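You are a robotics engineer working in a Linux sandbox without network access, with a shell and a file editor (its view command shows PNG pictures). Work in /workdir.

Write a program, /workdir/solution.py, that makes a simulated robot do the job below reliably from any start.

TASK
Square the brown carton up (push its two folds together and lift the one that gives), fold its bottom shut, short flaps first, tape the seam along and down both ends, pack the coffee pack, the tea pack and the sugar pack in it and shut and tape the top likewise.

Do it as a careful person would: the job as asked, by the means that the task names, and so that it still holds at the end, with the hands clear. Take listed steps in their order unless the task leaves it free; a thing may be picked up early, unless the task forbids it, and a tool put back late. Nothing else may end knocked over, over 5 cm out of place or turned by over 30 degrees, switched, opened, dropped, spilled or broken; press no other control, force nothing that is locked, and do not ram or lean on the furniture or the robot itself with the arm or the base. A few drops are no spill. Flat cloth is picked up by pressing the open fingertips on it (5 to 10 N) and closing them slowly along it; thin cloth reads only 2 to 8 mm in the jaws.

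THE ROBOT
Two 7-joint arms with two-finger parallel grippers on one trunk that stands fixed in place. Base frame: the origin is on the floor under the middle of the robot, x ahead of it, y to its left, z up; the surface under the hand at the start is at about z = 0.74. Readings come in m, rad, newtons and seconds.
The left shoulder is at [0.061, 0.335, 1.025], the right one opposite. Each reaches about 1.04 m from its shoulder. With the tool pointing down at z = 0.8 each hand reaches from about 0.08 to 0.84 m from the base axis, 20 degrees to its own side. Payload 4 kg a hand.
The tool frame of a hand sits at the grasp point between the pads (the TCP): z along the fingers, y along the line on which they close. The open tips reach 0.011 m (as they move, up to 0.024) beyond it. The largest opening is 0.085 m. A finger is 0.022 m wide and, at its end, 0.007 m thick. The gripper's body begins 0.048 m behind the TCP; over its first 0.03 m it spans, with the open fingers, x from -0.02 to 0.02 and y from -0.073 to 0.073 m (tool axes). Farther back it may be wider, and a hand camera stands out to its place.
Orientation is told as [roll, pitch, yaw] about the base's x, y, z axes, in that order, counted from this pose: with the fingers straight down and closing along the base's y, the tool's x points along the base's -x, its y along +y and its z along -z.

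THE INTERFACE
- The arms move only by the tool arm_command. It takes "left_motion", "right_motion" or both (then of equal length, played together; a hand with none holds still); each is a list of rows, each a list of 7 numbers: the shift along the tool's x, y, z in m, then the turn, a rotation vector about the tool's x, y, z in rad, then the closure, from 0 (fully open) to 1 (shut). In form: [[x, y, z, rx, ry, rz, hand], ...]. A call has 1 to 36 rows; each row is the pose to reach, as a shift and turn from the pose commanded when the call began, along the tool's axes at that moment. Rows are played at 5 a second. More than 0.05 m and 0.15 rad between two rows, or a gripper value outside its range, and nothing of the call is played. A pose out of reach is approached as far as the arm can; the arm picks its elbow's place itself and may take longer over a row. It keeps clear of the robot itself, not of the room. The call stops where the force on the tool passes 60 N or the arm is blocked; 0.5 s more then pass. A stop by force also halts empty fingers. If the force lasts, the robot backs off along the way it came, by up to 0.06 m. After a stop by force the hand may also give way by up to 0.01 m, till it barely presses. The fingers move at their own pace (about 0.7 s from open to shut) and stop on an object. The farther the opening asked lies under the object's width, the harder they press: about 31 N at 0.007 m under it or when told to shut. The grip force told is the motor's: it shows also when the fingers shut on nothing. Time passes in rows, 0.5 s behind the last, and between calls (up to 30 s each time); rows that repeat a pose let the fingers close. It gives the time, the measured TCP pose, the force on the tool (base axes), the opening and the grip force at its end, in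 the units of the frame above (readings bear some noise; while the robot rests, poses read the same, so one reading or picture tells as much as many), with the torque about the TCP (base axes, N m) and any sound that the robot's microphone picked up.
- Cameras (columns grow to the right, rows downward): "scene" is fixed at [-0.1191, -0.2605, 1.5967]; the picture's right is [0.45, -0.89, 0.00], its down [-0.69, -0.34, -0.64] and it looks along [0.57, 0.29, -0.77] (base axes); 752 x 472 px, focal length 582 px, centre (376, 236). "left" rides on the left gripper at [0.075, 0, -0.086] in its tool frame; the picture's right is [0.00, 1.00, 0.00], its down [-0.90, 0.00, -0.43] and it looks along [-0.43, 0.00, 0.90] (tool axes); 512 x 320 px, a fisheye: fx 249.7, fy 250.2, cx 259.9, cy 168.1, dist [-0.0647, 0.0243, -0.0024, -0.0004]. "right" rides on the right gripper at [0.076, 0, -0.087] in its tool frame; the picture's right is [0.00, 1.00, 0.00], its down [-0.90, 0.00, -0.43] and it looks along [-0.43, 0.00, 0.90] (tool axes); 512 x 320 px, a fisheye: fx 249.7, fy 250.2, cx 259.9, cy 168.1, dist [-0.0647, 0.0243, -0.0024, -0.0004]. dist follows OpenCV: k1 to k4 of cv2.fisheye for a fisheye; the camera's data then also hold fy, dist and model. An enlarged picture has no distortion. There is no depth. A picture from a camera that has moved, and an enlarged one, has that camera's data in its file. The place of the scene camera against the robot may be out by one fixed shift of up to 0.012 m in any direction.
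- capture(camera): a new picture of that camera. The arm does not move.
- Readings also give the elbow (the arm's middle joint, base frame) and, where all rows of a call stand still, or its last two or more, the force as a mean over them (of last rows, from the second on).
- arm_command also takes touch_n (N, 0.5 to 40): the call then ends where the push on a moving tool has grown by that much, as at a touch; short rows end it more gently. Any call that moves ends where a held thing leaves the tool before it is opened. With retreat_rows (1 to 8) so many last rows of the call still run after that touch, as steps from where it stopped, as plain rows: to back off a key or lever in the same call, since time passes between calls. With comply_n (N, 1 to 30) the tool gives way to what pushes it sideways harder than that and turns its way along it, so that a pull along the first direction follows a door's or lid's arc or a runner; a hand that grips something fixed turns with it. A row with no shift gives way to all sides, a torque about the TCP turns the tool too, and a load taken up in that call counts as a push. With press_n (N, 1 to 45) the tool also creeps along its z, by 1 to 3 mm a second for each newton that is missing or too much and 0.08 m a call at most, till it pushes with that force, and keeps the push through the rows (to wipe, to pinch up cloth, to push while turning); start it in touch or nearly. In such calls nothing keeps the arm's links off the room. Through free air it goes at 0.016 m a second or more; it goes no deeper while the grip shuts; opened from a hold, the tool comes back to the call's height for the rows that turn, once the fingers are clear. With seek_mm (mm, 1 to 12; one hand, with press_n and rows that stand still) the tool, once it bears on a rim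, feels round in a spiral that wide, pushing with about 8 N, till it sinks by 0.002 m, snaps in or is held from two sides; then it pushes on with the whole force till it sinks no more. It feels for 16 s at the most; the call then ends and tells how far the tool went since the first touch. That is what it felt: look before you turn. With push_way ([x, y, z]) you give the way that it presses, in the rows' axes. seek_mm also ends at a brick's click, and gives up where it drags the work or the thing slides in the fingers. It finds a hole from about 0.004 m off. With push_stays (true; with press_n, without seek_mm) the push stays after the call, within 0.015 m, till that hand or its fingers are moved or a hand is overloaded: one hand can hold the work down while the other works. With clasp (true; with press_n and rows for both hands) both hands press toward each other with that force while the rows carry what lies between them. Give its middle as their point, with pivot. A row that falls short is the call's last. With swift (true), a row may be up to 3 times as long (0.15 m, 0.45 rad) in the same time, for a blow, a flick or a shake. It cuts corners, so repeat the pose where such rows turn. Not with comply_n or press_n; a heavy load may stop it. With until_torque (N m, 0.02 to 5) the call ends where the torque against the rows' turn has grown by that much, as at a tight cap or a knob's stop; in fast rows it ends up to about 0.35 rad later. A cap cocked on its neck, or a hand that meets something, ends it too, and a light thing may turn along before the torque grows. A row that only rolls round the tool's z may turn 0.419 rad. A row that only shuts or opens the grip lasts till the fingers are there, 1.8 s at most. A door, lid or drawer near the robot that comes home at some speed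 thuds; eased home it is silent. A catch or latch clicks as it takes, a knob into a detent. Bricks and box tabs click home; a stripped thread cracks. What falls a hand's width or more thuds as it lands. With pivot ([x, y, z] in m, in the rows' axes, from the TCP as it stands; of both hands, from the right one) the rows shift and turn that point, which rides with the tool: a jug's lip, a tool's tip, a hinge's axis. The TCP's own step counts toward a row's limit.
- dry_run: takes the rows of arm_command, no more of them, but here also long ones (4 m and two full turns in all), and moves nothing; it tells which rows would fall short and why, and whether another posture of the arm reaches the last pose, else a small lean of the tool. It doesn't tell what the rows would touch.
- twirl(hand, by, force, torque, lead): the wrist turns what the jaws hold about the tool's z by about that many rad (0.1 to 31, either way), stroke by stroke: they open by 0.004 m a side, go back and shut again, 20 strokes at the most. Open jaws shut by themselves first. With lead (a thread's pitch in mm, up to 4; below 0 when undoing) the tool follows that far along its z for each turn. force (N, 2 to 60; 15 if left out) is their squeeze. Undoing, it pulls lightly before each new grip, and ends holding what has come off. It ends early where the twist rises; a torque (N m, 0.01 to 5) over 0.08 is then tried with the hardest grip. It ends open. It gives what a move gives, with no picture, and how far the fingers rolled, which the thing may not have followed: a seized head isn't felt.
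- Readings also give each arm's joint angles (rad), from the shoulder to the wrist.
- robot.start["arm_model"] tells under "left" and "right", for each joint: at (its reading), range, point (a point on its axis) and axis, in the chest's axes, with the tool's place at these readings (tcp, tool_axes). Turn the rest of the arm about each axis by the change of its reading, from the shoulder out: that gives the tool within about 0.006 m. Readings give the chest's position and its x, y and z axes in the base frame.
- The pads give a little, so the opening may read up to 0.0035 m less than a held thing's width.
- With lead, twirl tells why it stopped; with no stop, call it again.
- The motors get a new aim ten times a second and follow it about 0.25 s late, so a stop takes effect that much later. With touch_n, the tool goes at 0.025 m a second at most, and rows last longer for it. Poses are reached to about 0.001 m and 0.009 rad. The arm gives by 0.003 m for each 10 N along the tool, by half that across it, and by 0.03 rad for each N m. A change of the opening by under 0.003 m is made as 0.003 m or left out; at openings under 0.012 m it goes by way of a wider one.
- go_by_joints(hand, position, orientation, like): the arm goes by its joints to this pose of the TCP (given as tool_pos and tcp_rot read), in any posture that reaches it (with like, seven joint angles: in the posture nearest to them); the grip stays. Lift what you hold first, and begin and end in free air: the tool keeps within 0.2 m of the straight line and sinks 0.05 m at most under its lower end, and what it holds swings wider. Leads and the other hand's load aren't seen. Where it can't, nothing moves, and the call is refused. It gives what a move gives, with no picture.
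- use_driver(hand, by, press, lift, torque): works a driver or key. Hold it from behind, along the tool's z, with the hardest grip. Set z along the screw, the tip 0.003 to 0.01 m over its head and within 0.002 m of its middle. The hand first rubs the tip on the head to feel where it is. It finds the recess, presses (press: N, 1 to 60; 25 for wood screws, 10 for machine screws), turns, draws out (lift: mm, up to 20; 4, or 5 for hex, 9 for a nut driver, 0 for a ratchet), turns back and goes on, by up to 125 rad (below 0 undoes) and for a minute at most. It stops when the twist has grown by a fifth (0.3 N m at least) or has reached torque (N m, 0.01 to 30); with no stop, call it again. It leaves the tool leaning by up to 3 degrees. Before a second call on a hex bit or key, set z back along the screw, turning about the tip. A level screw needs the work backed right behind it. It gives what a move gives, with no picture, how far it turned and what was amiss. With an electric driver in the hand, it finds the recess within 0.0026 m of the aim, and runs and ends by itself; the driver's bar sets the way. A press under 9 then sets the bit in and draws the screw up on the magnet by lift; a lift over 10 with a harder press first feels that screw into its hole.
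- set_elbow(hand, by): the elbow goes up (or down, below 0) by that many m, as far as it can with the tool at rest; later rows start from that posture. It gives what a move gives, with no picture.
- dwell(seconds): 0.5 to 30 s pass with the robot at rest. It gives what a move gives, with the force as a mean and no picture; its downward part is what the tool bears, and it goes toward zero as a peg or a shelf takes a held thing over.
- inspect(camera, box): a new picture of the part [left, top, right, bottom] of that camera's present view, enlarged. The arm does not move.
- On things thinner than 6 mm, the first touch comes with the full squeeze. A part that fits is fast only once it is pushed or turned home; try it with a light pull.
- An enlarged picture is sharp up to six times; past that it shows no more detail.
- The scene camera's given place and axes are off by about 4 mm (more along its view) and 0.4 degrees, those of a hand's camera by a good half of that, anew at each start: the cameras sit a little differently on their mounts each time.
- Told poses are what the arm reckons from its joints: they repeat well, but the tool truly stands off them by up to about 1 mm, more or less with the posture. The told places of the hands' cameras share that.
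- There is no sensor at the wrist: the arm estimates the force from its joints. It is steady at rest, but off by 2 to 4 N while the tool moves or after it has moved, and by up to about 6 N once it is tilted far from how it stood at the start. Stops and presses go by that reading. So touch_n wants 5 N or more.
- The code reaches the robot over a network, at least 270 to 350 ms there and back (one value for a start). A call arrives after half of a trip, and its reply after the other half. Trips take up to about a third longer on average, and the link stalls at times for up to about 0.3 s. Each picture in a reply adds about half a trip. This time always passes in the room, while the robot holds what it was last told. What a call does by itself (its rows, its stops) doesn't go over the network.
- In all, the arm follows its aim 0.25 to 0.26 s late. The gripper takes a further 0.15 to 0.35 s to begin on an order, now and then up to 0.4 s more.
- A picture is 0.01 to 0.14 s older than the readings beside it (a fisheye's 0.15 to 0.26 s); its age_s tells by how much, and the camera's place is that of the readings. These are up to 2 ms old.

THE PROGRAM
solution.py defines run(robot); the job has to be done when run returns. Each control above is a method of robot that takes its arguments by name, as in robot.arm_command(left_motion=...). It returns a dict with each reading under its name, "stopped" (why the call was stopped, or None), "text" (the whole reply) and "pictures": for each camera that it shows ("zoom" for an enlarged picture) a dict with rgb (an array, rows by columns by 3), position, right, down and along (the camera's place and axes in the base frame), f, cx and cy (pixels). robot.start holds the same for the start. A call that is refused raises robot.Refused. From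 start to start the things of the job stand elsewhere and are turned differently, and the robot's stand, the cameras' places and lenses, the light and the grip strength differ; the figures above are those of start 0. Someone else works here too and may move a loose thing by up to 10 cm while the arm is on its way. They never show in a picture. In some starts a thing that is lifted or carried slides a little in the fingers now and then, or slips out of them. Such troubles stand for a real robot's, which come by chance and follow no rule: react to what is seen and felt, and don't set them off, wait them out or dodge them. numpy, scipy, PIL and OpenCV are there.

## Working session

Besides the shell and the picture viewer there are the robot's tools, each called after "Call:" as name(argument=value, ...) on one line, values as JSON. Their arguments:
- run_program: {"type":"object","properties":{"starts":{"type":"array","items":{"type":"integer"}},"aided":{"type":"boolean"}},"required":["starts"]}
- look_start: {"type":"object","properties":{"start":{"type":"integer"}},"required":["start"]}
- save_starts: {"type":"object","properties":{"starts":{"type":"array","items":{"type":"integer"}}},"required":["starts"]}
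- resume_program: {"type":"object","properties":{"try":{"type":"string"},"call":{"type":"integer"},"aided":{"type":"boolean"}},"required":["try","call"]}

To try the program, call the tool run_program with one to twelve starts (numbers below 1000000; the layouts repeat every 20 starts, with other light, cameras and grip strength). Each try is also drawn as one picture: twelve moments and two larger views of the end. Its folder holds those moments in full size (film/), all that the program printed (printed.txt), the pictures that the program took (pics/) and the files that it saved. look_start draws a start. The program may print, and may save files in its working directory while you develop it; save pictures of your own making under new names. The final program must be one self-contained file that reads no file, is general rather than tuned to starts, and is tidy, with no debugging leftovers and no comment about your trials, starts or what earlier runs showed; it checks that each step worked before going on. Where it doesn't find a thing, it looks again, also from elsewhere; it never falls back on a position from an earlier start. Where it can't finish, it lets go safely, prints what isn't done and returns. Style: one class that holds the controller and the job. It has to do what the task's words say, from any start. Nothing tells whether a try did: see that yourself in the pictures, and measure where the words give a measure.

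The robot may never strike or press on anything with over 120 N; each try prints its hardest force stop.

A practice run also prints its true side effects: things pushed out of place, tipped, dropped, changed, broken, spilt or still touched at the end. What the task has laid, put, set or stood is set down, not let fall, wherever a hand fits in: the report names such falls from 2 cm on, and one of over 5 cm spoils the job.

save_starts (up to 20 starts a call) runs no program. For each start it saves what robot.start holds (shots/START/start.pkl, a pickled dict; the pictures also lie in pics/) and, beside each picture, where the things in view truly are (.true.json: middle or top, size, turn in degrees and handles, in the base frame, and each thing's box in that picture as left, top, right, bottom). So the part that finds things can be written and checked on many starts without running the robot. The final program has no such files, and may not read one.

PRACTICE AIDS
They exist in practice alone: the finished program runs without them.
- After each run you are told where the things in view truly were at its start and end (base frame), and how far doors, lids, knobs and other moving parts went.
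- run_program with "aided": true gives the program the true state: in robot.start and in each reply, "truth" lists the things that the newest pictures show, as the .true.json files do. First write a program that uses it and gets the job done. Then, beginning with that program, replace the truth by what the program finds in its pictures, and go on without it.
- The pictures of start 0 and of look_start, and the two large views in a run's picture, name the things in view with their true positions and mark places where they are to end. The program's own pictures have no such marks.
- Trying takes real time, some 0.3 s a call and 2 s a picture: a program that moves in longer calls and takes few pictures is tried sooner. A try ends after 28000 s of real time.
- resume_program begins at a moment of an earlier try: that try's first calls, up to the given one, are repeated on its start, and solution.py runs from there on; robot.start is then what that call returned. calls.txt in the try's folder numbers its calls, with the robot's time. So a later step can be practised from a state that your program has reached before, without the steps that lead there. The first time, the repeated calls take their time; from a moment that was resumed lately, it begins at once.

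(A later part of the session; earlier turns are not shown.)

View /workdir/tmp/a.png

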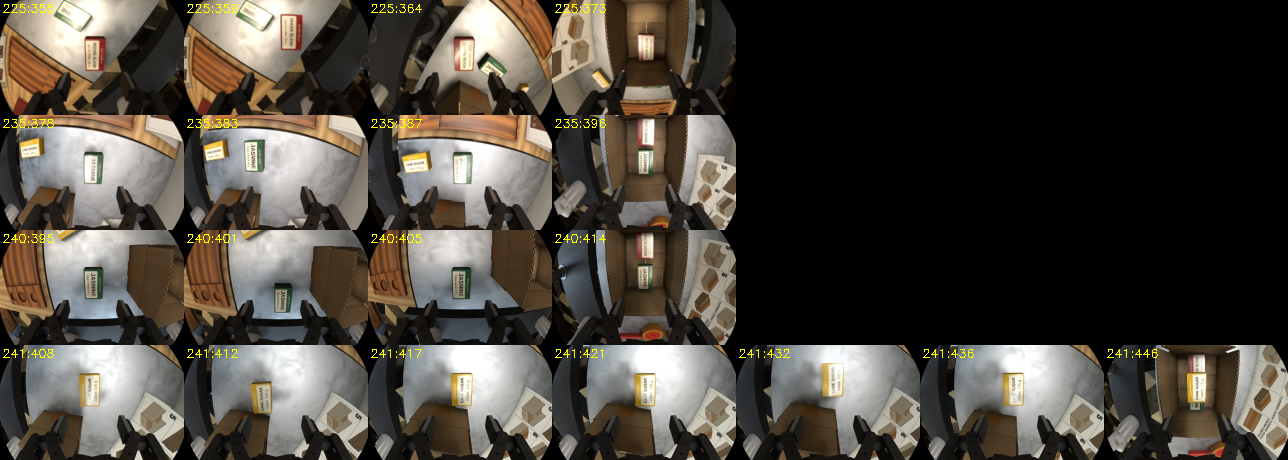

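View /workdir/tmp/b.png

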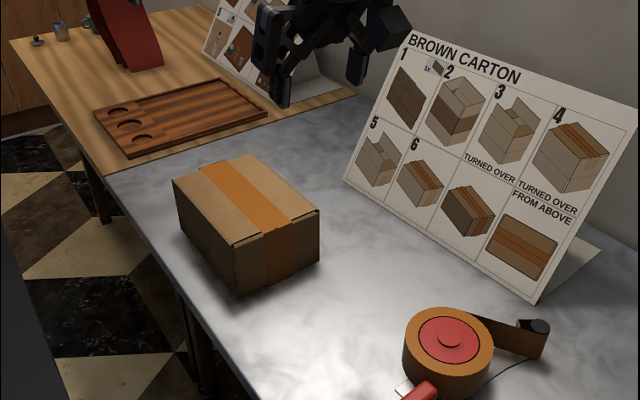

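```bash
cd /workdir && cmp solution.py runs/085_start243/solution.py && cmp solution.py runs/084_start224/solution.py && echo "solution.py is the file that ran in all 20 tries" && grep -n "^import\|^from\|^class " solution.py && (grep -n -i "open(\|pickle\|truth\|imwrite\|imread\|np.load\|np.save\|sleep\|trial\|earlier run" solution.py || echo "no file access, truth or trial notes") && python3 -m py_compile solution.py
```

```text
solution.py is the file that ran in all 20 tries
8:import re
10:import cv2
11:import numpy as np
12:from scipy.spatial.transform import Rotation
48:class Failed(Exception):
52:class Slipped(Failed):
284:class CartonPacker:
no file access, truth or trial notes
```

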